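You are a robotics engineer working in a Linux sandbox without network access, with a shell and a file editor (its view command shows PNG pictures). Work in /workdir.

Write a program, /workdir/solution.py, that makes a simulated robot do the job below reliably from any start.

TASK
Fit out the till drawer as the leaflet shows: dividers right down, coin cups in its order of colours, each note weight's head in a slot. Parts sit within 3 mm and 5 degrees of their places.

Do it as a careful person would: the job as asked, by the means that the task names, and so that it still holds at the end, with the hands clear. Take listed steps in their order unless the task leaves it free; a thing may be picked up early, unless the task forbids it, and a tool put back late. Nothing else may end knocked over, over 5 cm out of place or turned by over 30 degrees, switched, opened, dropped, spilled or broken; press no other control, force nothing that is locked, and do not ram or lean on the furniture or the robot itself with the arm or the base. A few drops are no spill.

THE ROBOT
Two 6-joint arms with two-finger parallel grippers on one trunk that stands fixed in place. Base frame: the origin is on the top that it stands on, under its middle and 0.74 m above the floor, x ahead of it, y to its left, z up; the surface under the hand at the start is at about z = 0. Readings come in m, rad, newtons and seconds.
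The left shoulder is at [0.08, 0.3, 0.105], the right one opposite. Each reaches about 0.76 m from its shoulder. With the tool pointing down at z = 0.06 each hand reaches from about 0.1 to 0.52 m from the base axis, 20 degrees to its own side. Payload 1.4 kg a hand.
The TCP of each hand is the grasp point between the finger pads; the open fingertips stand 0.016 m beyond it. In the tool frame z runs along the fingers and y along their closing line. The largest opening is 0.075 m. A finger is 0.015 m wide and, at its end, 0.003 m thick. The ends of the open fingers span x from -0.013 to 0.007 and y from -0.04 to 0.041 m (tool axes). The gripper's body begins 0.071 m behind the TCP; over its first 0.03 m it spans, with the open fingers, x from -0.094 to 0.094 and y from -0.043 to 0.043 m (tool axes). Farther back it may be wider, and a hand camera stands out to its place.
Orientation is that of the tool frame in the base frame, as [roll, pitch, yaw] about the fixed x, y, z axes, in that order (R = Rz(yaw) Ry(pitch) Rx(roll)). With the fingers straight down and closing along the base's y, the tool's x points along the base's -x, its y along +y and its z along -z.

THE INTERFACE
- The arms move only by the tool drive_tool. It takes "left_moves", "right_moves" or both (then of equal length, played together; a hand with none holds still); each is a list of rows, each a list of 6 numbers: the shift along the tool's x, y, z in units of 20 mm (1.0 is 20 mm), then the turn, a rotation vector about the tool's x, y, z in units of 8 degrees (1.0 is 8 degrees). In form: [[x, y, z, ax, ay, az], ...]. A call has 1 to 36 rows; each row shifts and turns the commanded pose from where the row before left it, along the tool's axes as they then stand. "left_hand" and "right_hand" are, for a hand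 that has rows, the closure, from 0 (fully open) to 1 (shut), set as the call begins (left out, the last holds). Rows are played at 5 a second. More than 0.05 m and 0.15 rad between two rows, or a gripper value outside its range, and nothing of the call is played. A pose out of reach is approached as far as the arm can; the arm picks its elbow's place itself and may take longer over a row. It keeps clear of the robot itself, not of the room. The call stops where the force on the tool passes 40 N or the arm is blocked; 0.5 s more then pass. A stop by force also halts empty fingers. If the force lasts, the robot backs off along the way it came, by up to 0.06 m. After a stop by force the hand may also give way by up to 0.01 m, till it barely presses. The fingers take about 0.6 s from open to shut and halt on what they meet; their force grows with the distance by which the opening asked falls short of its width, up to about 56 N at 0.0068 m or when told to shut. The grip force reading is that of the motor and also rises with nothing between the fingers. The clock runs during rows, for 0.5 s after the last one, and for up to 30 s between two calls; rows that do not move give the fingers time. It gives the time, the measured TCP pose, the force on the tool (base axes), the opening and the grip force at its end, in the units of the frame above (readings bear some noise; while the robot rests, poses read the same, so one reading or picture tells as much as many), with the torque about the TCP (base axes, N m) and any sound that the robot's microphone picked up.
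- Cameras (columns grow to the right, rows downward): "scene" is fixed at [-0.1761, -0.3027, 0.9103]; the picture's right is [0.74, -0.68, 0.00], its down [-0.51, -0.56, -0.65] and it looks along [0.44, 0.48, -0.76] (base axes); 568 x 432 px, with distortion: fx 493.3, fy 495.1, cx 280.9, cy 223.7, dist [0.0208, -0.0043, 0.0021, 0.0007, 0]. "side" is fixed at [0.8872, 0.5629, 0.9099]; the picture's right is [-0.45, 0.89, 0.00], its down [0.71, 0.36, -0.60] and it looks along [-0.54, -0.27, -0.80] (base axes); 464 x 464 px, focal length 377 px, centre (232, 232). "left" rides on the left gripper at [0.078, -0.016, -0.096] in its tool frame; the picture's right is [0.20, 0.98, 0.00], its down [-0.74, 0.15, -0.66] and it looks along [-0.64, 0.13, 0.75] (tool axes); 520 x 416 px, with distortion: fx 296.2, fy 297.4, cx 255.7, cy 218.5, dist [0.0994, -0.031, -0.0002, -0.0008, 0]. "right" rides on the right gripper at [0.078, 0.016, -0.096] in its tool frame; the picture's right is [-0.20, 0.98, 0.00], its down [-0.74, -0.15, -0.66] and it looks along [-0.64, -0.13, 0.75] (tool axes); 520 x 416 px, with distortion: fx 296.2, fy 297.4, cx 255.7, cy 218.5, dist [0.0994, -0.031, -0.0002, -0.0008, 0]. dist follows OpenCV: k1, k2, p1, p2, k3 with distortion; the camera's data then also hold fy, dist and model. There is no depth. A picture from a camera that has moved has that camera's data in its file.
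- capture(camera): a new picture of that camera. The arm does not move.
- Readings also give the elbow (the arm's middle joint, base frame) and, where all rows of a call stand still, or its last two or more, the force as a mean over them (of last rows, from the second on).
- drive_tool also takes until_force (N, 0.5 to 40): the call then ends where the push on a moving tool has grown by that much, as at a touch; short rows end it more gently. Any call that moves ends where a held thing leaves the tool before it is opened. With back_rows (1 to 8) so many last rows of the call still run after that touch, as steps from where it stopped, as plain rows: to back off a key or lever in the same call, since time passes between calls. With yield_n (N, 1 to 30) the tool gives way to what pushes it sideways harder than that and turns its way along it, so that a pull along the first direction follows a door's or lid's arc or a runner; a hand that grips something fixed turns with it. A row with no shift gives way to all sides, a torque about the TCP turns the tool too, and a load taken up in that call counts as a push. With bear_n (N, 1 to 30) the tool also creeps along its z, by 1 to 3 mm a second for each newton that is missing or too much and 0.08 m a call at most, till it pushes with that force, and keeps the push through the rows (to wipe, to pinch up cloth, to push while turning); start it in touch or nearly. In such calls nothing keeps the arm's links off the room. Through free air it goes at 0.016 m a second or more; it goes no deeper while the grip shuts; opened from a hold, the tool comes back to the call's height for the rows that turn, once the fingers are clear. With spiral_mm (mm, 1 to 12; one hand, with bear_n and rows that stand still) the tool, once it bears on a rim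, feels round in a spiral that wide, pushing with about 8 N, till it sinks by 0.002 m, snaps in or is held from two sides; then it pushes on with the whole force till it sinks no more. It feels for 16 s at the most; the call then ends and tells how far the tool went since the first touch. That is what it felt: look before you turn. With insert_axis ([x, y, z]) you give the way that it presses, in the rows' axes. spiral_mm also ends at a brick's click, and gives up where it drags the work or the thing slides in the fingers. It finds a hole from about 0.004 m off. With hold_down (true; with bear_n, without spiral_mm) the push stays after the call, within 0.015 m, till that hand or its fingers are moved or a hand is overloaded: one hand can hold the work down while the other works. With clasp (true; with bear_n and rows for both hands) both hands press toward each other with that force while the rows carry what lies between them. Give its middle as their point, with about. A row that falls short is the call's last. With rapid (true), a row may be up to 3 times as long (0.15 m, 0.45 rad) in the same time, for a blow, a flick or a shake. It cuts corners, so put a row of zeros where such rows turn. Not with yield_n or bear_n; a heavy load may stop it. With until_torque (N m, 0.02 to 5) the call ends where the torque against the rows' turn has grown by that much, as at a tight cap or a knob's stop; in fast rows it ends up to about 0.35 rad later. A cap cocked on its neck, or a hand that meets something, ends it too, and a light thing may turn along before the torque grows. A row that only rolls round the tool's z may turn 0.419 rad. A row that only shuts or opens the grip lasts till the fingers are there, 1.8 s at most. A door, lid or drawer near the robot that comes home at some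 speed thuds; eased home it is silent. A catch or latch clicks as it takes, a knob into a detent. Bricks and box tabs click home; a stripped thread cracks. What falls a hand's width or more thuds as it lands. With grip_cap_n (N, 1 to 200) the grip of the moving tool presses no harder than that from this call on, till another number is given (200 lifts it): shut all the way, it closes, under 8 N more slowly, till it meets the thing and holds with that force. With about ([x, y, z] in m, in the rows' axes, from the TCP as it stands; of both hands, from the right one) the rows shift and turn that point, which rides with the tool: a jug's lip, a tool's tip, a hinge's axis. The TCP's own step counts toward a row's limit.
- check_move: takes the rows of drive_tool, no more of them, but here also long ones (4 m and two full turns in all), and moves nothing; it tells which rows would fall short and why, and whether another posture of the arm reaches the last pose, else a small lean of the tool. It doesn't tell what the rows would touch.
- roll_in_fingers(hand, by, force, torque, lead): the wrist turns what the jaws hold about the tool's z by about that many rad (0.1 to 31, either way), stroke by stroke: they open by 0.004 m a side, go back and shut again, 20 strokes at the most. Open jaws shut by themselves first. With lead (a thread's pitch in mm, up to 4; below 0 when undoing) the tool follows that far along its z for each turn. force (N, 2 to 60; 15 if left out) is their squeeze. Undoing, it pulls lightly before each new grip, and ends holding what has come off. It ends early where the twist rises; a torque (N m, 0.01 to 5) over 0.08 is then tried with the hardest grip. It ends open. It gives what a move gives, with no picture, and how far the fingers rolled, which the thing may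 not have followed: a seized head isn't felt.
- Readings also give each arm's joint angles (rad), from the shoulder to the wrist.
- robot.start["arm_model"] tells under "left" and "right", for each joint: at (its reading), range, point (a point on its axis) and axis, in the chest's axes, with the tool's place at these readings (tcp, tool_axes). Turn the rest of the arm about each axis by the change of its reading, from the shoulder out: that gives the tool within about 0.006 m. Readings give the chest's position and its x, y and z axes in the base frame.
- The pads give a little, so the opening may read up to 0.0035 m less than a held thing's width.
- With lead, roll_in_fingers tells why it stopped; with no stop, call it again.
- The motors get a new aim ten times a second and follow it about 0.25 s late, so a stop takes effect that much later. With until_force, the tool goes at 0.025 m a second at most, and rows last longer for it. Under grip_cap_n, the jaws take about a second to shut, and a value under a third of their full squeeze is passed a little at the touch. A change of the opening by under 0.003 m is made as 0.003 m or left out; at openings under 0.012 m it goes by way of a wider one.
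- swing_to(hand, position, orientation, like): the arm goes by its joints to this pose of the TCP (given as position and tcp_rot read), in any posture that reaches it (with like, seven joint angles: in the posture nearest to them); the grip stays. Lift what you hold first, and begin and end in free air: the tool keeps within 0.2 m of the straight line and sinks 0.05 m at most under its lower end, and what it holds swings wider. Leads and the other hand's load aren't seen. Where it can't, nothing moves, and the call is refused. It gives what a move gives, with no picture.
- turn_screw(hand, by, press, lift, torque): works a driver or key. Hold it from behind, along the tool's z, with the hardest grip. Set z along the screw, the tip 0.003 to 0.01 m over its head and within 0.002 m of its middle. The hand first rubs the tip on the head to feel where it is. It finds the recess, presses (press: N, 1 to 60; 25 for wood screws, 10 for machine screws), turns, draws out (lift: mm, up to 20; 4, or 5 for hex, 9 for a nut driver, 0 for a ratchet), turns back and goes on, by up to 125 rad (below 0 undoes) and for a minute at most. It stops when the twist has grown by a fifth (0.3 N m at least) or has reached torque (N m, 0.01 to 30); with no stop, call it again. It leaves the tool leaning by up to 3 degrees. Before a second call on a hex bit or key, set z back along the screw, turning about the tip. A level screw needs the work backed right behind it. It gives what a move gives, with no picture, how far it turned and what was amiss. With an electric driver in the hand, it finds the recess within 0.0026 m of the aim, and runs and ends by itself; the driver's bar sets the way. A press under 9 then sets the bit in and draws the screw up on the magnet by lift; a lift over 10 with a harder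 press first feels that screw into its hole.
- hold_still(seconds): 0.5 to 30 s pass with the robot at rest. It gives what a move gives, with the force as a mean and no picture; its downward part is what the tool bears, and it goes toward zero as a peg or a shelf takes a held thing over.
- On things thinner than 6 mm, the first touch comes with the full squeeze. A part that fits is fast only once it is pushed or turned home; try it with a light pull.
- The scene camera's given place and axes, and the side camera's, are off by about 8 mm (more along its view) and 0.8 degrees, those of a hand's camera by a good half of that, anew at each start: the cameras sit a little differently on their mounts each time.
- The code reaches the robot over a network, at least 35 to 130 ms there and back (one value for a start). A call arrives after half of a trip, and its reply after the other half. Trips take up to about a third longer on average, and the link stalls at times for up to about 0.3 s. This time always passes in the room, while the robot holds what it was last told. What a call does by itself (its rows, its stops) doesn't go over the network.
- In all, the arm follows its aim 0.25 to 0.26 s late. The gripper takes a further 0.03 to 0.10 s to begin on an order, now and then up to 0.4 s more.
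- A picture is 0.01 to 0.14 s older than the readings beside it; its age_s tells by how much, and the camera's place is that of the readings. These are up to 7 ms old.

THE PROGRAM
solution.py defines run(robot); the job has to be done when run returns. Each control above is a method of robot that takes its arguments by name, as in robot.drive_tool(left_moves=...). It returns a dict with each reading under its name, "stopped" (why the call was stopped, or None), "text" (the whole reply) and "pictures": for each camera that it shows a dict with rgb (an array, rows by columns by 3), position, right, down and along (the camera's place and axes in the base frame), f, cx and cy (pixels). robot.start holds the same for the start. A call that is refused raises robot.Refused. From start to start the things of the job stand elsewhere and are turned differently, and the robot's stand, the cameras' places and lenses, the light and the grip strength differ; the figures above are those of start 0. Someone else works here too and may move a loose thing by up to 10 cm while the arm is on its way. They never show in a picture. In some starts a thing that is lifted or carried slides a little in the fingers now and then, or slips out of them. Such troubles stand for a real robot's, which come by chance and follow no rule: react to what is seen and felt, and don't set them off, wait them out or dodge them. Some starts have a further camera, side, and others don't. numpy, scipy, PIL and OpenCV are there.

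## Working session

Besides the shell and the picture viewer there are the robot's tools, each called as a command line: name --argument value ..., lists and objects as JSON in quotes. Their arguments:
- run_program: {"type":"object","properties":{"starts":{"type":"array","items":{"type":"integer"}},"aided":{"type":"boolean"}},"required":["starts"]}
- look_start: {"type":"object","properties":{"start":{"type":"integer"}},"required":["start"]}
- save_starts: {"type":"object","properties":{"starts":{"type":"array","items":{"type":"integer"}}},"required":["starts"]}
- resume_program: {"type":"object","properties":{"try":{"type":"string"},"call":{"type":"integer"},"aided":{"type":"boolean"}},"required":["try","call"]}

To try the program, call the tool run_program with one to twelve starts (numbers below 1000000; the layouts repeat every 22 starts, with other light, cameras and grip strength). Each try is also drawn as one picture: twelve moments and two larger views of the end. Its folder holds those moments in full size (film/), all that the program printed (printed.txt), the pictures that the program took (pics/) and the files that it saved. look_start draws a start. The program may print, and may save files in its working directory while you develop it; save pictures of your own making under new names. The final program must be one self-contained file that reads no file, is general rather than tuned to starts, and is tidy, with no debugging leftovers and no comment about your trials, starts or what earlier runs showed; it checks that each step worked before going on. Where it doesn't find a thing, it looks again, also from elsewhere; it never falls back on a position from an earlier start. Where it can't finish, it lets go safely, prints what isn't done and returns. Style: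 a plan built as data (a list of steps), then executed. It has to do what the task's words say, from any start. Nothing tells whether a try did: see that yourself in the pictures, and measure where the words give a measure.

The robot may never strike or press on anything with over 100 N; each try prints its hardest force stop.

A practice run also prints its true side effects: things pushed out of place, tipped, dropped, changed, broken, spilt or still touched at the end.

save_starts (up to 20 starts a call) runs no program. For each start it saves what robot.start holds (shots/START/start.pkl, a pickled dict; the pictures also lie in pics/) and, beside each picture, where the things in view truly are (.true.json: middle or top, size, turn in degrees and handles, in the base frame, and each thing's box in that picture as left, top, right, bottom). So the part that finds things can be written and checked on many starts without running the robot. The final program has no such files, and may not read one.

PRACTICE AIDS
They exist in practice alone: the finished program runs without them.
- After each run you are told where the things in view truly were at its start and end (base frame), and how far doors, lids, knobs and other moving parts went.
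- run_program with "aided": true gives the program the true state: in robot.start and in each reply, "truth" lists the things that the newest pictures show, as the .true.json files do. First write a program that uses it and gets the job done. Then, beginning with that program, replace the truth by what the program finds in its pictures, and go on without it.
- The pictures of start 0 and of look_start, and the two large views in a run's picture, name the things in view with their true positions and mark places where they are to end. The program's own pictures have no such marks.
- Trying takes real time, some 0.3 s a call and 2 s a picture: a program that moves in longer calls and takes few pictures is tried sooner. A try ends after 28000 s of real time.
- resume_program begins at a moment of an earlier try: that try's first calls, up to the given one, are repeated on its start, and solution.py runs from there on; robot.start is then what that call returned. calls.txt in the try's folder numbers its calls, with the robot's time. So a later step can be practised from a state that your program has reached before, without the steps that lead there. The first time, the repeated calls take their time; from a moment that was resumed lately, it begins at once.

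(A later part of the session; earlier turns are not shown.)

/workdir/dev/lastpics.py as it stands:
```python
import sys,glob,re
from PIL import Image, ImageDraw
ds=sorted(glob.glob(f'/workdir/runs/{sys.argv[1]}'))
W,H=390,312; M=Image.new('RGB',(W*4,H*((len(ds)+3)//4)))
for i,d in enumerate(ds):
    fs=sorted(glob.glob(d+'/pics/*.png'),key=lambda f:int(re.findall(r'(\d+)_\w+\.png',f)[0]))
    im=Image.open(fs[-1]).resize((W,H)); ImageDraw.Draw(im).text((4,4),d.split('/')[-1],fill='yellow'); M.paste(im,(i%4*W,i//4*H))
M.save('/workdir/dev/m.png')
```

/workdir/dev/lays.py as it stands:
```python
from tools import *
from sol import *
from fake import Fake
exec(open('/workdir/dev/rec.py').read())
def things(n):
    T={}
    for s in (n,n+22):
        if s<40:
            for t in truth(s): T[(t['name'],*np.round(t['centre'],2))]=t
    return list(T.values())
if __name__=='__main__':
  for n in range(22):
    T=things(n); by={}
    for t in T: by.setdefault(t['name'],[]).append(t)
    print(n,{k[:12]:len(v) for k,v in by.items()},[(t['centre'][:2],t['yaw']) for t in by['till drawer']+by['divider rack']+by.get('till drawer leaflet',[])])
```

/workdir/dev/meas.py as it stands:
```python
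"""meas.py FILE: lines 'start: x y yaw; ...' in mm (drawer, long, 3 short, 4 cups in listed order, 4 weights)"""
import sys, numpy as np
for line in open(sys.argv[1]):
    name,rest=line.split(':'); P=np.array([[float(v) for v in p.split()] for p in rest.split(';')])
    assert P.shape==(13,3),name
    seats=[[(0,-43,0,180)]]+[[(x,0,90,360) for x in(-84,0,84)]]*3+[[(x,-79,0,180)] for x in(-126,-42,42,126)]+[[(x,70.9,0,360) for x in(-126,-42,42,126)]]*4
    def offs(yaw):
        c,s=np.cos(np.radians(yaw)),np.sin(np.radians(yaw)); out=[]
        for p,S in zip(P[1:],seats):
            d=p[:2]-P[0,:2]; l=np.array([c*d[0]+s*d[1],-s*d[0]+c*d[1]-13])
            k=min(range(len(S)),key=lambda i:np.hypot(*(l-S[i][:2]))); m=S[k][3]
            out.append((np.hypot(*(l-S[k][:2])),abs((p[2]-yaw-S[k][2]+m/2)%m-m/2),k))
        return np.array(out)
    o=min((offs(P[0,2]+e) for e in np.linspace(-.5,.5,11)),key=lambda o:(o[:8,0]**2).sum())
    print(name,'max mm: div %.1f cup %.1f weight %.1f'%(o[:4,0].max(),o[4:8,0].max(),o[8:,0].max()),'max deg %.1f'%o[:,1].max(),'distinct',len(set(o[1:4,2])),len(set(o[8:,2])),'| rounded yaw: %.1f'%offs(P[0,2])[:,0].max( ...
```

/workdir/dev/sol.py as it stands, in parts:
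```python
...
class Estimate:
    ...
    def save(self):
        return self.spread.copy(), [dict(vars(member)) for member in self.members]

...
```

View /workdir/dev/m.png

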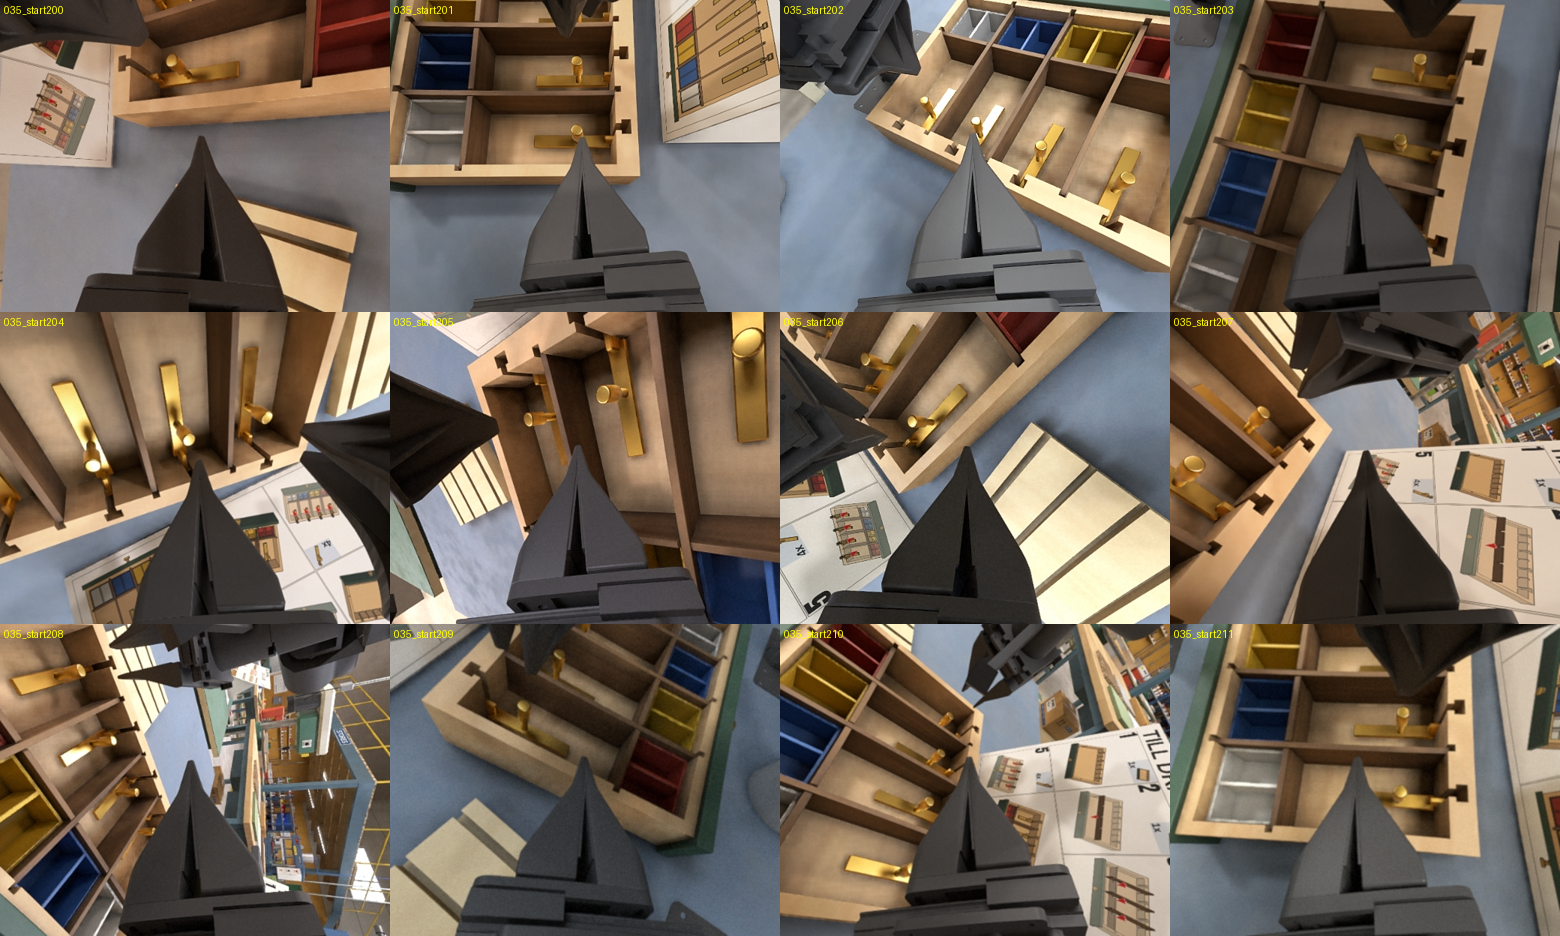

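run_program --starts '[212,213,214,215,216,217,218,219,220,221]' --aided false

```text
start 212: the program ran to its end; ended at 1545 s after 745 calls; force stops 0; side effects: none; picture: runs/036_start212/film.png
truly, at the start (base frame, m): till drawer middle [0.287, 0.158, 0.033], turned -87.0 degrees; long divider middle [0.348, 0.566, 0.029], turned -13.0 degrees; short divider middle [0.337, 0.517, 0.029], turned -13.0 degrees; short divider middle [0.325, 0.468, 0.029], turned -13.0 degrees; short divider middle [0.313, 0.42, 0.029], turned -13.0 degrees; coin cup middle [0.296, -0.256, 0.019], turned 109.0 degrees; coin cup middle [0.053, -0.136, 0.019], turned -57.0 degrees; coin cup middle [0.174, -0.227, 0.019], turned 84.0 degrees; coin cup middle [0.291, -0.129, 0.019], turned -12.0 degrees; note weight middle [0.447, -0.091, 0.021], turned -91.0 degrees; note weight middle [0.473, -0.145, 0.021], turned -98.0 degrees; note weight middle [0.476, -0.2, 0.021], turned -91.0 degrees; note weight middle [0.438, -0.292, 0.021], turned -138.0 degrees; divider rack middle [0.331, 0.493, 0.009], turned -103.0 degrees
truly, at the end (base frame, m): till drawer middle [0.287, 0.158, 0.033], turned -87.0 degrees; long divider middle [0.257, 0.156, 0.031], turned -87.0 degrees; short divider middle [0.305, 0.075, 0.031], turned 3.0 degrees; short divider middle [0.3, 0.159, 0.031], turned 3.0 degrees; short divider middle [0.296, 0.243, 0.031], turned 3.0 degrees; coin cup middle [0.215, 0.28, 0.027], turned 93.0 degrees; coin cup middle [0.219, 0.197, 0.027], turned 93.0 degrees; coin cup middle [0.223, 0.113, 0.027], turned 93.0 degrees; coin cup middle [0.228, 0.028, 0.027], turned -87.0 degrees; note weight middle [0.369, 0.204, 0.029],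 turned -87.0 degrees; note weight middle [0.365, 0.289, 0.029], turned -87.0 degrees; note weight middle [0.374, 0.121, 0.029], turned -87.0 degrees; note weight middle [0.379, 0.038, 0.029], turned -88.0 degrees; divider rack middle [0.331, 0.493, 0.009], turned -103.0 degrees
The drawer is fitted out.

start 213: the program ran to its end; ended at 1553 s after 709 calls; force stops 0; side effects: none; picture: runs/036_start213/film.png
truly, at the start (base frame, m): till drawer middle [0.315, -0.141, 0.033], turned -88.0 degrees; long divider middle [0.34, 0.278, 0.029], turned 19.0 degrees; short divider middle [0.357, 0.231, 0.029], turned 19.0 degrees; short divider middle [0.373, 0.184, 0.029], turned 19.0 degrees; short divider middle [0.39, 0.137, 0.029], turned 19.0 degrees; coin cup middle [0.3, -0.553, 0.019], turned -68.0 degrees; coin cup middle [0.127, -0.456, 0.019], turned 122.0 degrees; coin cup middle [0.079, -0.592, 0.019], turned 135.0 degrees; coin cup middle [0.242, -0.438, 0.019], turned -93.0 degrees; note weight middle [0.445, -0.39, 0.021], turned -90.0 degrees; note weight middle [0.388, -0.479, 0.021], turned -17.0 degrees; note weight middle [0.604, -0.418, 0.021], turned 81.0 degrees; note weight middle [0.548, -0.537, 0.021], turned 34.0 degrees; divider rack middle [0.365, 0.208, 0.009], turned -71.0 degrees
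truly, at the end (base frame, m): till drawer middle [0.315, -0.141, 0.033], turned -88.0 degrees; long divider middle [0.285, -0.141, 0.031], turned -88.0 degrees; short divider middle [0.326, -0.057, 0.031], turned 2.0 degrees; short divider middle [0.33, -0.224, 0.031], turned 2.0 degrees; short divider middle [0.328, -0.14, 0.031], turned 2.0 degrees; coin cup middle [0.245, -0.017, 0.027], turned -88.0 degrees; coin cup middle [0.247, -0.101, 0.027], turned -88.0 degrees; coin cup middle [0.251, -0.185, 0.027], turned -88.0 degrees; coin cup middle [0.252, -0.268, 0.027], turned -88.0 degrees; note weight middle [0.403, -0.264, 0.029], turned -88.0 degrees; note weight middle [0.401, -0.18, 0.029], turned -88.0 degrees; note weight middle [0.396, -0.012, 0.029], turned -88.0 degrees; note weight middle [0.398, -0.096, 0.029], turned -89.0 degrees; divider rack middle [0.365, 0.207, 0.009], turned -71.0 degrees
the coin cups: the blue cup is not where it was; trying again
The drawer is fitted out.

start 214: the program ran to its end; ended at 1464 s after 660 calls; force stops 0; side effects: none; picture: runs/036_start214/film.png
truly, at the start (base frame, m): till drawer middle [0.33, 0.299, 0.033], turned -2.0 degrees; long divider middle [0.291, 0.656, 0.029], turned 8.0 degrees; short divider middle [0.298, 0.607, 0.029], turned 8.0 degrees; short divider middle [0.305, 0.557, 0.029], turned 8.0 degrees; short divider middle [0.312, 0.508, 0.029], turned 8.0 degrees; coin cup middle [0.359, -0.122, 0.019], turned 27.0 degrees; coin cup middle [0.222, 0.023, 0.019], turned 87.0 degrees; coin cup middle [0.165, -0.102, 0.019], turned 24.0 degrees; coin cup middle [0.36, 0.087, 0.019], turned -99.0 degrees; note weight middle [0.527, 0.064, 0.021], turned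 -92.0 degrees; note weight middle [0.518, 0.014, 0.021], turned -80.0 degrees; note weight middle [0.524, -0.046, 0.021], turned -86.0 degrees; note weight middle [0.479, -0.146, 0.021], turned 86.0 degrees; till drawer leaflet middle [0.649, 0.303, 0.133], turned -89.0 degrees; divider rack middle [0.301, 0.582, 0.009], turned -82.0 degrees
truly, at the end (base frame, m): till drawer middle [0.33, 0.299, 0.033], turned -1.0 degrees; long divider middle [0.329, 0.269, 0.031], turned -1.0 degrees; short divider middle [0.414, 0.31, 0.031], turned 88.0 degrees; short divider middle [0.246, 0.314, 0.031], turned 89.0 degrees; short divider middle [0.33, 0.312, 0.031], turned 89.0 degrees; coin cup middle [0.202, 0.236, 0.027], turned -1.0 degrees; coin cup middle [0.286, 0.235, 0.027], turned -1.0 degrees; coin cup middle [0.369, 0.232, 0.027], turned -1.0 degrees; coin cup middle [0.454, 0.229, 0.027], turned 178.0 degrees; note weight middle [0.375, 0.382, 0.029], turned 0.0 degrees; note weight middle [0.459, 0.38, 0.029], turned 0.0 degrees; note weight middle [0.206, 0.386, 0.029], turned -2.0 degrees; note weight middle [0.29, 0.384, 0.029], turned 0.0 degrees; divider rack middle [0.301, 0.582, 0.009], turned -82.0 degrees
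The drawer is fitted out.

start 215: the program ran to its end; ended at 1364 s after 640 calls; force stops 0; side effects: none; picture: runs/036_start215/film.png
truly, at the start (base frame, m): till drawer middle [0.31, 0.303, 0.033], turned -91.0 degrees; long divider middle [0.332, 0.723, 0.029], turned 20.0 degrees; short divider middle [0.349, 0.676, 0.029], turned 20.0 degrees; short divider middle [0.366, 0.629, 0.029], turned 20.0 degrees; short divider middle [0.383, 0.582, 0.029], turned 20.0 degrees; coin cup middle [0.479, -0.216, 0.019], turned 176.0 degrees; coin cup middle [0.206, 0.036, 0.019], turned 24.0 degrees; coin cup middle [0.187, -0.092, 0.019], turned 137.0 degrees; coin cup middle [0.326, 0.049, 0.019], turned -88.0 degrees; note weight middle [0.484, 0.058, 0.021], turned -80.0 degrees; note weight middle [0.476, 0.0, 0.021], turned -90.0 degrees; note weight middle [0.405, -0.058, 0.021], turned -77.0 degrees; note weight middle [0.559, -0.062, 0.021], turned 60.0 degrees; till drawer leaflet middle [0.661, 0.3, 0.133], turned -92.0 degrees; divider rack middle [0.357, 0.652, 0.009], turned -70.0 degrees
truly, at the end (base frame, m): till drawer middle [0.31, 0.303, 0.033], turned -91.0 degrees; long divider middle [0.28, 0.304, 0.031], turned 89.0 degrees; short divider middle [0.324, 0.388, 0.031], turned -1.0 degrees; short divider middle [0.322, 0.22, 0.031], turned -1.0 degrees; short divider middle [0.323, 0.303, 0.031], turned -1.0 degrees; coin cup middle [0.245, 0.43, 0.027], turned -90.0 degrees; coin cup middle [0.244, 0.346, 0.027], turned 89.0 degrees; coin cup middle [0.244, 0.262, 0.027], turned 90.0 degrees; coin cup middle [0.243, 0.178, 0.027], turned -90.0 degrees; note weight middle [0.393, 0.176, 0.029],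 turned -90.0 degrees; note weight middle [0.395, 0.344, 0.029], turned -90.0 degrees; note weight middle [0.394, 0.261, 0.029], turned -91.0 degrees; note weight middle [0.396, 0.429, 0.029], turned -92.0 degrees; divider rack middle [0.357, 0.653, 0.009], turned -70.0 degrees
The drawer is fitted out.

start 216: the program ran to its end; ended at 1801 s after 803 calls; force stops 0; side effects: none; picture: runs/036_start216/film.png
truly, at the start (base frame, m): till drawer middle [0.304, 0.131, 0.033], turned -88.0 degrees; long divider middle [0.339, 0.565, 0.029], turned -21.0 degrees; short divider middle [0.321, 0.518, 0.029], turned -21.0 degrees; short divider middle [0.303, 0.471, 0.029], turned -21.0 degrees; short divider middle [0.286, 0.424, 0.029], turned -21.0 degrees; coin cup middle [0.354, -0.349, 0.019], turned -115.0 degrees; coin cup middle [0.09, -0.079, 0.019], turned -102.0 degrees; coin cup middle [0.279, -0.24, 0.019], turned 88.0 degrees; coin cup middle [0.287, -0.127, 0.019], turned -97.0 degrees; note weight middle [0.537, -0.057, 0.021], turned 121.0 degrees; note weight middle [0.524, -0.161, 0.021], turned 81.0 degrees; note weight middle [0.611, -0.237, 0.021], turned -118.0 degrees; note weight middle [0.448, -0.269, 0.021], turned -5.0 degrees; divider rack middle [0.312, 0.495, 0.009], turned -111.0 degrees; till drawer leaflet middle [0.595, 0.229, 0.133], turned -95.0 degrees
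truly, at the end (base frame, m): till drawer middle [0.303, 0.131, 0.033], turned -88.0 degrees; long divider middle [0.273, 0.13, 0.031], turned -88.0 degrees; short divider middle [0.316, 0.132, 0.031], turned 2.0 degrees; short divider middle [0.319, 0.047, 0.031], turned 2.0 degrees; short divider middle [0.314, 0.216, 0.031], turned 2.0 degrees; coin cup middle [0.233, 0.255, 0.027], turned -88.0 degrees; coin cup middle [0.236, 0.17, 0.027], turned 92.0 degrees; coin cup middle [0.24, 0.086, 0.027], turned 92.0 degrees; coin cup middle [0.242, 0.002, 0.027], turned -88.0 degrees; note weight middle [0.386, 0.176, 0.029], turned -88.0 degrees; note weight middle [0.392, 0.009, 0.029], turned -88.0 degrees; note weight middle [0.389, 0.093, 0.029], turned -89.0 degrees; note weight middle [0.384, 0.26, 0.029], turned -88.0 degrees; divider rack middle [0.312, 0.494, 0.009], turned -111.0 degrees; till drawer leaflet middle [0.595, 0.229, 0.133], turned -95.0 degrees
the short dividers: the short divider slipped out of the left hand; trying again
the note weights: the note weight slipped out of the right hand; trying again
The drawer is fitted out.

start 217: the program ran to its end; ended at 1402 s after 654 calls; force stops 0; side effects: none; picture: runs/036_start217/film.png
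truly, at the start (base frame, m): till drawer middle [0.288, 0.116, 0.033], turned -90.0 degrees; long divider middle [0.391, 0.518, 0.029], turned -1.0 degrees; short divider middle [0.39, 0.468, 0.029], turned -1.0 degrees; short divider middle [0.39, 0.418, 0.029], turned -1.0 degrees; short divider middle [0.389, 0.368, 0.029], turned -1.0 degrees; coin cup middle [0.3, -0.284, 0.019], turned -97.0 degrees; coin cup middle [0.181, -0.196, 0.019], turned -112.0 degrees; coin cup middle [0.224, -0.39, 0.019], turned 93.0 degrees; coin cup middle [0.303, -0.183, 0.019], turned -91.0 degrees; note weight middle [0.453, -0.143, 0.021], turned 78.0 degrees; note weight middle [0.455, -0.187, 0.021], turned -88.0 degrees; note weight middle [0.504, -0.279, 0.021], turned 31.0 degrees; note weight middle [0.382, -0.298, 0.021], turned -4.0 degrees; divider rack middle [0.39, 0.443, 0.009], turned -91.0 degrees; till drawer leaflet middle [0.603, 0.128, 0.133], turned -90.0 degrees
truly, at the end (base frame, m): till drawer middle [0.288, 0.116, 0.033], turned -90.0 degrees; long divider middle [0.258, 0.116, 0.031], turned -90.0 degrees; short divider middle [0.301, 0.032, 0.031], turned 0.0 degrees; short divider middle [0.3, 0.116, 0.031], turned 0.0 degrees; short divider middle [0.3, 0.2, 0.031], turned 0.0 degrees; coin cup middle [0.222, 0.242, 0.027], turned -90.0 degrees; coin cup middle [0.222, 0.158, 0.027], turned -90.0 degrees; coin cup middle [0.222, 0.073, 0.027], turned 90.0 degrees; coin cup middle [0.222, -0.011, 0.027], turned -90.0 degrees; note weight middle [0.372, 0.157, 0.029], turned -90.0 degrees; note weight middle [0.372, -0.01, 0.029], turned -90.0 degrees; note weight middle [0.371, 0.241, 0.029], turned -90.0 degrees; note weight middle [0.372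, 0.073, 0.029], turned -88.0 degrees; divider rack middle [0.39, 0.443, 0.009], turned -91.0 degrees
The drawer is fitted out.

start 218: the program ran to its end; ended at 1572 s after 717 calls; force stops 0; side effects: none; picture: runs/036_start218/film.png
truly, at the start (base frame, m): till drawer middle [0.32, 0.315, 0.033], turned 89.0 degrees; long divider middle [0.262, 0.709, 0.029], turned 5.0 degrees; short divider middle [0.267, 0.66, 0.029], turned 5.0 degrees; short divider middle [0.272, 0.61, 0.029], turned 5.0 degrees; short divider middle [0.276, 0.56, 0.029], turned 5.0 degrees; coin cup middle [0.38, -0.085, 0.019], turned -37.0 degrees; coin cup middle [0.148, 0.028, 0.019], turned 49.0 degrees; coin cup middle [0.214, -0.166, 0.019], turned 145.0 degrees; coin cup middle [0.317, 0.038, 0.019], turned -62.0 degrees; note weight middle [0.598, 0.113, 0.021], turned -87.0 degrees; note weight middle [0.536, 0.048, 0.021], turned 89.0 degrees; note weight middle [0.571, -0.081, 0.021], turned -158.0 degrees; note weight middle [0.51, -0.19, 0.021], turned -90.0 degrees; till drawer leaflet middle [0.619, 0.395, 0.133], turned -94.0 degrees; divider rack middle [0.269, 0.635, 0.009], turned -85.0 degrees
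truly, at the end (base frame, m): till drawer middle [0.32, 0.315, 0.033], turned 89.0 degrees; long divider middle [0.349, 0.315, 0.031], turned 89.0 degrees; short divider middle [0.307, 0.316, 0.031], turned 179.0 degrees; short divider middle [0.308, 0.399, 0.031], turned 179.0 degrees; short divider middle [0.305, 0.232, 0.031], turned 179.0 degrees; coin cup middle [0.383, 0.188, 0.027], turned 88.0 degrees; coin cup middle [0.385, 0.272, 0.027], turned 89.0 degrees; coin cup middle [0.386, 0.355, 0.027], turned -91.0 degrees; coin cup middle [0.388, 0.439, 0.027], turned -91.0 degrees; note weight middle [0.234, 0.275, 0.029], turned 89.0 degrees; note weight middle [0.236, 0.359, 0.029], turned 90.0 degrees; note weight middle [0.238, 0.443, 0.029], turned 89.0 degrees; note weight middle [0.232, 0.19, 0.029], turned 89.0 degrees; divider rack middle [0.269, 0.635, 0.009], turned -85.0 degrees; till drawer leaflet middle [0.619, 0.395, 0.133], turned -94.0 degrees
The drawer is fitted out.

start 219: the program ran to its end; ended at 1443 s after 662 calls; force stops 0; side effects: none; picture: runs/036_start219/film.png
truly, at the start (base frame, m): till drawer middle [0.297, 0.246, 0.033], turned -83.0 degrees; long divider middle [0.397, 0.671, 0.029], turned 9.0 degrees; short divider middle [0.405, 0.621, 0.029], turned 9.0 degrees; short divider middle [0.413, 0.572, 0.029], turned 9.0 degrees; short divider middle [0.42, 0.522, 0.029], turned 9.0 degrees; coin cup middle [0.405, -0.197, 0.019], turned -70.0 degrees; coin cup middle [0.151, -0.032, 0.019], turned -63.0 degrees; coin cup middle [0.277, -0.192, 0.019], turned -162.0 degrees; coin cup middle [0.262, -0.058, 0.019], turned -109.0 degrees; note weight middle [0.472, -0.002, 0.021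], turned -82.0 degrees; note weight middle [0.473, -0.06, 0.021], turned -96.0 degrees; note weight middle [0.445, -0.1, 0.021], turned -90.0 degrees; note weight middle [0.613, -0.039, 0.021], turned 91.0 degrees; divider rack middle [0.409, 0.597, 0.009], turned -81.0 degrees
truly, at the end (base frame, m): till drawer middle [0.297, 0.246, 0.033], turned -83.0 degrees; long divider middle [0.268, 0.242, 0.031], turned -83.0 degrees; short divider middle [0.3, 0.331, 0.031], turned 7.0 degrees; short divider middle [0.321, 0.165, 0.031], turned 7.0 degrees; short divider middle [0.31, 0.248, 0.031], turned 7.0 degrees; coin cup middle [0.216, 0.362, 0.027], turned -83.0 degrees; coin cup middle [0.226, 0.279, 0.027], turned -83.0 degrees; coin cup middle [0.237, 0.196, 0.027], turned -83.0 degrees; coin cup middle [0.249, 0.113, 0.027], turned -83.0 degrees; note weight middle [0.387, 0.215, 0.029], turned -82.0 degrees; note weight middle [0.375, 0.299, 0.029], turned -82.0 degrees; note weight middle [0.397, 0.132, 0.029], turned -82.0 degrees; note weight middle [0.364, 0.382, 0.029], turned -82.0 degrees; divider rack middle [0.409, 0.597, 0.009], turned -81.0 degrees; till drawer leaflet middle [0.595, 0.25, 0.133], turned -87.0 degrees
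the coin cups: the blue cup is not where it was; trying again
The drawer is fitted out.

start 220: the program ran to its end; ended at 1502 s after 694 calls; force stops 0; side effects: none; picture: runs/036_start220/film.png
truly, at the start (base frame, m): till drawer middle [0.343, 0.311, 0.033], turned -95.0 degrees; long divider middle [0.321, 0.736, 0.029], turned 9.0 degrees; short divider middle [0.329, 0.687, 0.029], turned 9.0 degrees; short divider middle [0.336, 0.637, 0.029], turned 9.0 degrees; short divider middle [0.344, 0.588, 0.029], turned 9.0 degrees; coin cup middle [0.337, -0.126, 0.019], turned 120.0 degrees; coin cup middle [0.177, -0.001, 0.019], turned -17.0 degrees; coin cup middle [0.186, -0.118, 0.019], turned -144.0 degrees; coin cup middle [0.311, 0.048, 0.019], turned 8.0 degrees; note weight middle [0.556, 0.067, 0.021], turned -103.0 degrees; note weight middle [0.462, 0.019, 0.021], turned -89.0 degrees; note weight middle [0.551, -0.062, 0.021], turned 110.0 degrees; note weight middle [0.498, -0.171, 0.021], turned -53.0 degrees; till drawer leaflet middle [0.685, 0.342, 0.133], turned -90.0 degrees; divider rack middle [0.332, 0.662, 0.009], turned -81.0 degrees
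truly, at the end (base frame, m): till drawer middle [0.343, 0.311, 0.033], turned -95.0 degrees; long divider middle [0.313, 0.314, 0.031], turned 85.0 degrees; short divider middle [0.363, 0.394, 0.031], turned -5.0 degrees; short divider middle [0.348, 0.227, 0.031], turned -5.0 degrees; short divider middle [0.356, 0.31, 0.031], turned -5.0 degrees; coin cup middle [0.289, 0.443, 0.027], turned 84.0 degrees; coin cup middle [0.281, 0.359, 0.027], turned 85.0 degrees; coin cup middle [0.274, 0.276, 0.027], turned -95.0 degrees; coin cup middle [0.265, 0.193, 0.027], turned 85.0 degrees; note weight middle [0.431, 0.346, 0.029], turned -96.0 degrees; note weight middle [0.423, 0.261, 0.029], turned -95.0 degrees; note weight middle [0.438, 0.43, 0.029], turned -96.0 degrees; note weight middle [0.415, 0.177, 0.029], turned -95.0 degrees; divider rack middle [0.332, 0.662, 0.009], turned -81.0 degrees
the coin cups: the red cup is not where it was; trying again
The drawer is fitted out.

start 221: the program ran to its end; ended at 2214 s after 966 calls; force stops 0; side effects: none; picture: runs/036_start221/film.png
truly, at the start (base frame, m): till drawer middle [0.29, 0.308, 0.033], turned -88.0 degrees; long divider middle [0.395, 0.706, 0.029], turned 11.0 degrees; short divider middle [0.404, 0.657, 0.029], turned 11.0 degrees; short divider middle [0.414, 0.607, 0.029], turned 11.0 degrees; short divider middle [0.423, 0.558, 0.029], turned 11.0 degrees; coin cup middle [0.396, -0.077, 0.019], turned 171.0 degrees; coin cup middle [0.173, 0.043, 0.019], turned 117.0 degrees; coin cup middle [0.158, -0.121, 0.019], turned -32.0 degrees; coin cup middle [0.361, 0.057, 0.019], turned -95.0 degrees; note weight middle [0.475, 0.159, 0.021], turned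 -8.0 degrees; note weight middle [0.47, 0.017, 0.021], turned -90.0 degrees; note weight middle [0.625, -0.03, 0.021], turned -107.0 degrees; note weight middle [0.464, -0.175, 0.021], turned 101.0 degrees; till drawer leaflet middle [0.633, 0.259, 0.133], turned -93.0 degrees; divider rack middle [0.409, 0.632, 0.009], turned -79.0 degrees
truly, at the end (base frame, m): till drawer middle [0.29, 0.308, 0.033], turned -88.0 degrees; long divider middle [0.26, 0.307, 0.031], turned 92.0 degrees; short divider middle [0.303, 0.308, 0.031], turned 2.0 degrees; short divider middle [0.306, 0.224, 0.031], turned 2.0 degrees; short divider middle [0.3, 0.392, 0.031], turned 2.0 degrees; coin cup middle [0.22, 0.431, 0.027], turned -88.0 degrees; coin cup middle [0.222, 0.347, 0.027], turned -88.0 degrees; coin cup middle [0.225, 0.263, 0.027], turned -88.0 degrees; coin cup middle [0.228, 0.18, 0.027], turned -88.0 degrees; note weight middle [0.378, 0.184, 0.029], turned -88.0 degrees; note weight middle [0.375, 0.268, 0.029], turned -88.0 degrees; note weight middle [0.371, 0.436, 0.029], turned -89.0 degrees; note weight middle [0.373, 0.352, 0.029], turned -88.0 degrees; divider rack middle [0.409, 0.635, 0.009], turned -79.0 degrees; till drawer leaflet middle [0.633, 0.259, 0.133], turned -93.0 degrees
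the coin cups: the yellow cup cannot be fitted with this grip; trying again
the coin cups: the yellow cup cannot be fitted with this grip; trying again
the coin cups: the yellow cup cannot be fitted with this grip; trying again
the coin cups: the yellow cup slipped out of the left hand; trying again
the coin cups: the yellow cup cannot be fitted with this grip; trying again
The drawer is fitted out.
```

```bash
cd /workdir && cat > dev/e036.txt <<'EOF'
212: 287 158 -87;257 156 -87;305 75 3;300 159 3;296 243 3;215 280 93;219 197 93;223 113 93;228 28 -87;369 204 -87;365 289 -87;374 121 -87;379 38 -88
213: 315 -141 -88;285 -141 -88;326 -57 2;330 -224 2;328 -140 2;245 -17 -88;247 -101 -88;251 -185 -88;252 -268 -88;403 -264 -88;401 -180 -88;396 -12 -88;398 -96 -89
214: 330 299 -1;329 269 -1;414 310 88;246 314 89;330 312 89;202 236 -1;286 235 -1;369 232 -1;454 229 178;375 382 0;459 380 0;206 386 -2;290 384 0
215: 310 303 -91;280 304 89;324 388 -1;322 220 -1;323 303 -1;245 430 -90;244 346 89;244 262 90;243 178 -90;393 176 -90;395 344 -90;394 261 -91;396 429 -92
216: 303 131 -88;273 130 -88;316 132 2;319 47 2;314 216 2;233 255 -88;236 170 92;240 86 92;242 2 -88;386 176 -88;392 9 -88;389 93 -89;384 260 -88
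217: 288 116 -90;258 116 -90;301 32 0;300 116 0;300 200 0;222 242 -90;222 158 -90;222 73 90;222 -11 -90;372 157 -90;372 -10 -90;371 241 -90;372 73 -88
218: 320 315 89;349 315 89;307 316 179;308 399 179;305 232 179;383 188 88;385 272 89;386 355 -91;388 439 -91;234 275 89;236 359 90;238 443 89;232 190 89
219: 297 246 -83;268 242 -83;300 331 7;321 165 7;310 248 7;216 362 -83;226 279 -83;237 196 -83;249 113 -83;387 215 -82;375 299 -82;397 132 -82;364 382 -82
220: 343 311 -95;313 314 85;363 394 -5;348 227 -5;356 310 -5;289 443 84;281 359 85;274 276 -95;265 193 85;431 346 -96;423 261 -95;438 430 -96;415 177 -95
221: 290 308 -88;260 307 92;303 308 2;306 224 2;300 392 2;220 431 -88;222 347 -88;225 263 -88;228 180 -88;378 184 -88;375 268 -88;371 436 -89;373 352 -88
EOF
python dev/meas.py dev/e036.txt; python dev/lastpics.py '036_*'
```

```text
212 max mm: div 0.7 cup 0.8 weight 2.2 max deg 1.0 distinct 3 4 | rounded yaw: 2.2
213 max mm: div 0.8 cup 1.0 weight 1.2 max deg 0.6 distinct 3 4 | rounded yaw: 1.9
214 max mm: div 0.4 cup 1.3 weight 0.9 max deg 1.5 distinct 3 4 | rounded yaw: 2.0
215 max mm: div 1.1 cup 0.5 weight 1.2 max deg 1.4 distinct 3 4 | rounded yaw: 1.7
216 max mm: div 1.2 cup 1.5 weight 1.8 max deg 1.1 distinct 3 4 | rounded yaw: 1.7
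217 max mm: div 1.0 cup 0.9 weight 1.4 max deg 1.8 distinct 3 4 | rounded yaw: 1.3
218 max mm: div 1.1 cup 1.1 weight 1.8 max deg 1.1 distinct 3 4 | rounded yaw: 2.0
219 max mm: div 1.1 cup 1.1 weight 1.4 max deg 0.5 distinct 3 4 | rounded yaw: 2.2
220 max mm: div 1.2 cup 1.1 weight 1.7 max deg 0.5 distinct 3 4 | rounded yaw: 2.2
221 max mm: div 0.5 cup 0.9 weight 1.8 max deg 1.0 distinct 3 4 | rounded yaw: 1.8
```

View /workdir/dev/m.png

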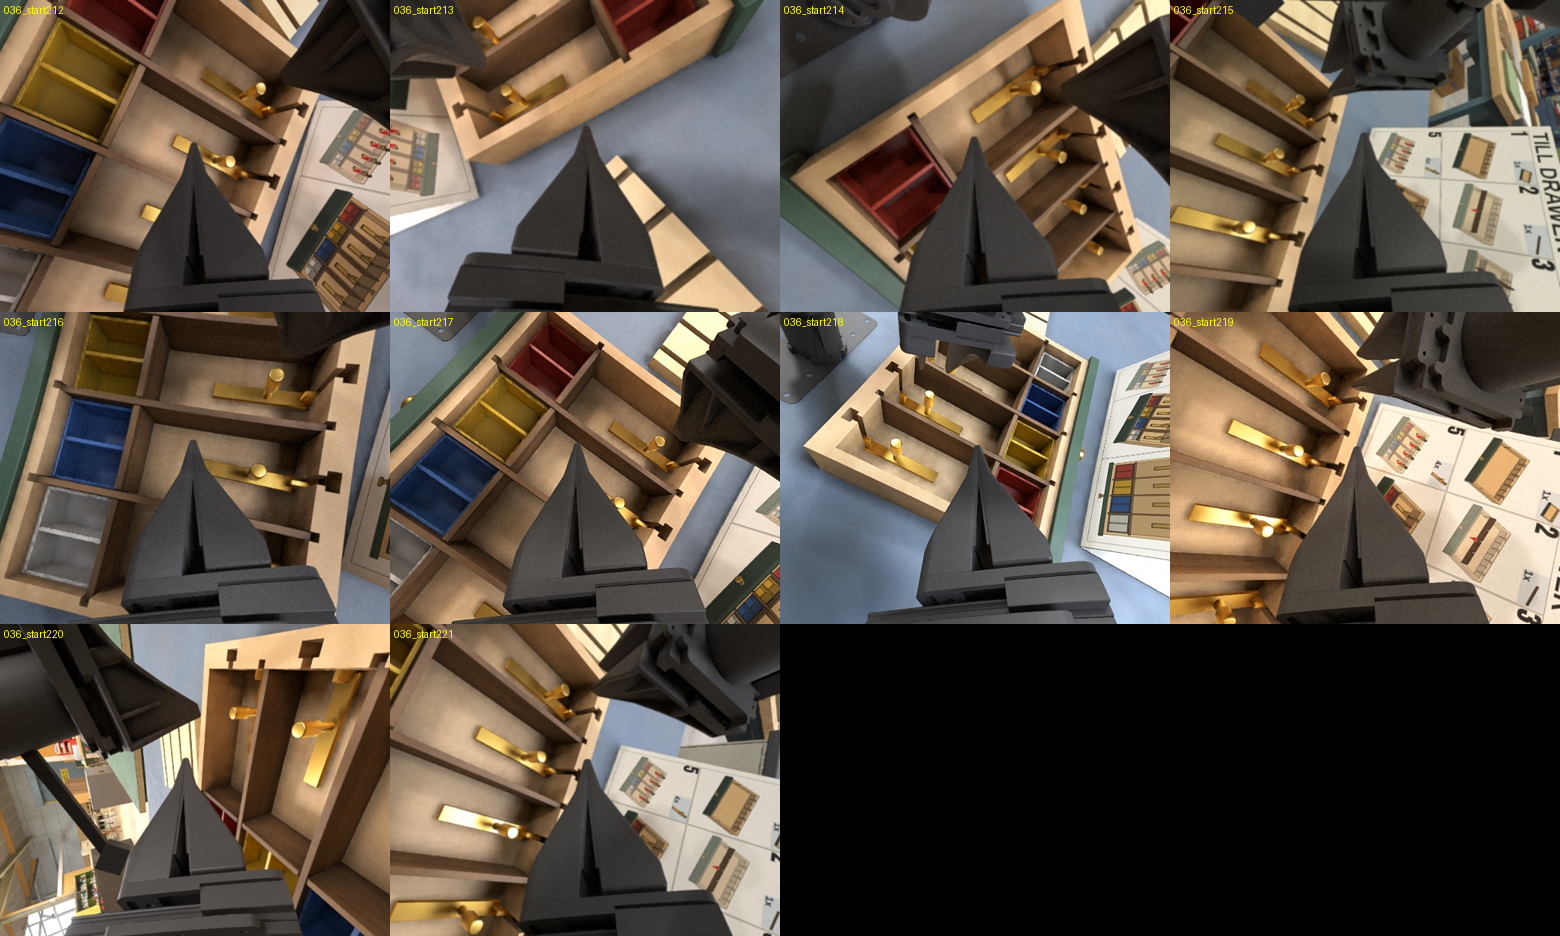

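```bash
cd /workdir && ls runs/036_start221/pics/*.png | wc -l; cat dev/pics.py; awk '{print $4}' runs/036_start221/calls.txt | sort | uniq -c; cat > dev/sheet.py <<'EOF'
import sys,glob,re
from PIL import Image, ImageDraw
d=f'/workdir/runs/{sys.argv[1]}'; a,b=map(int,sys.argv[2].split('-')); cam=sys.argv[3] if len(sys.argv)>3 else ''
n=lambda f:int(re.findall(r'(\d+)_\w+\.png',f)[0])
fs=[f for f in sorted(glob.glob(d+f'/pics/*{cam}.png'),key=n) if a<=n(f)<=b]
fs=fs[::max(1,-(-len(fs)//48))]
W,H=200,160; M=Image.new('RGB',(W*8,H*((len(fs)+7)//8)))
for i,f in enumerate(fs):
    im=Image.open(f).resize((W,H)); ImageDraw.Draw(im).text((4,4),f.split('/')[-1][:-4],fill='yellow'); M.paste(im,(i%8*W,i//8*H))
M.save('/workdir/dev/m.png')
EOF
python dev/sheet.py 036_start221 380-830
```

```text
376
"""pics.py RUN idx...: raw pictures of a run"""
import sys; sys.path.insert(0,'/workdir/dev')
from tools import *
st,log=pickle.load(open(f'/workdir/runs/{sys.argv[1]}/log.pkl','rb')); ims=[]
for a in sys.argv[2:]:
    lo,hi=(a.split('-')*2)[:2]
    for i in range(int(lo),int(hi)+1):
        for c,p in log[i]['reply']['pictures'].items():
            ims.append(label(cv2.imdecode(p['rgb'],1)[...,::-1].copy(),i))
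tile(ims,3)
    372 capture
    436 drive_tool
    158 swing_to
```

View /workdir/dev/m.png

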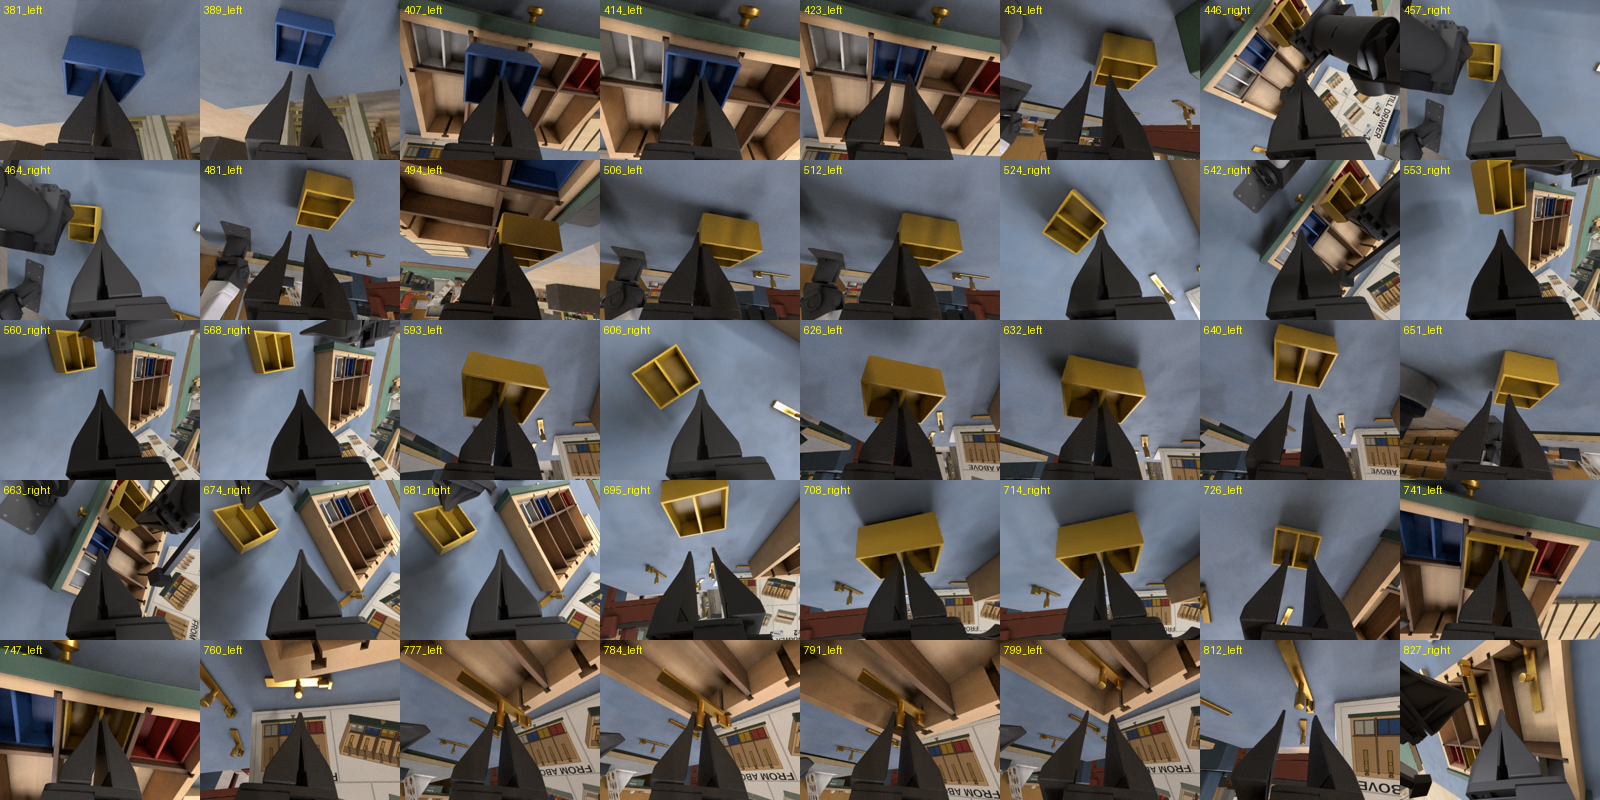

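```bash
cd /workdir && cat dev/plant.py; python dev/sheet.py 035_start200 560-1040
```

```text
from lays import *
def truth_room(n,seed=0):
    R=Fake(n); room=Room(R); TT=truth_for(room,things(n)); room.surveyed=True; rg=np.random.default_rng(seed)
    for p in (room.drawer,room.rack,room.leaflet):
        if TT[p]: p.put(TT[p][0],sigmas_of(1,1))
    for ps in (list(room.cups.values()),room.weights):
        for p,T in zip(ps,rg.permutation(TT[ps[0]])): p.put(T,sigmas_of(1,1))
    return R,room
def desc(leg):
    g=leg.grip.pose; spot=leg.grip.spot[:3,3]*1e3
    return f"{leg.arm.hand[0]}{leg.cost:.1f}[{spot[0] if leg.part.shape is not CUP else spot[1]:.0f},{np.arcsin(g[2,0])/DEG:.0f}{'O' if leg.grip.width>0.05 else 'W' if leg.grip.width<.003 else ''}{'AIR' if leg.taker else ''}]"
if __name__=='__main__':
  for n in range(int(sys.argv[1]),22,2):
    R,room=truth_room(n,int(sys.argv[2])); P=Planner(room); out=[]; t=time.time()
    F=flat_pose(0,0,np.pi)
    for stage in ([(room.dividers[0],[LONG_SEAT])],[(d,SHORT_SEATS) for d in room.dividers[1:]],[(c,[s]) for c,s in zip(room.cups.values(),CUP_SEATS)],[(w,WEIGHT_SEATS) for w in room.weights]):
        taken=[]
        for k in range(12):
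            if not stage: break
            legs=[P.next_leg(p,[room.drawer.pose@s@f for s in seats if not any(np.allclose(s[:3,3],u) for u in taken) for f in ([np.eye(4),F] if p.shape in (LONG,CUP) else [np.eye(4)])]) for p,seats in stage]
            legs=[l for l in legs if l]
            if not legs: out.append('FAIL %d'%len(stage)); break
            leg=min(legs,key=lambda l:l.cost); out.append(desc(leg)+(' ' if leg.final else '>')); leg.part.put(leg.place,sigmas_of(1,1))
            if leg.final: taken.append((inverse(room.drawer.pose)@leg.place)[:3,3]); stage=[j for j in stage if j[0] is not leg.part]
        out.append('| ')
    print(n,f'{time.time()-t:.0f}s',''.join(out),flush=True)
```

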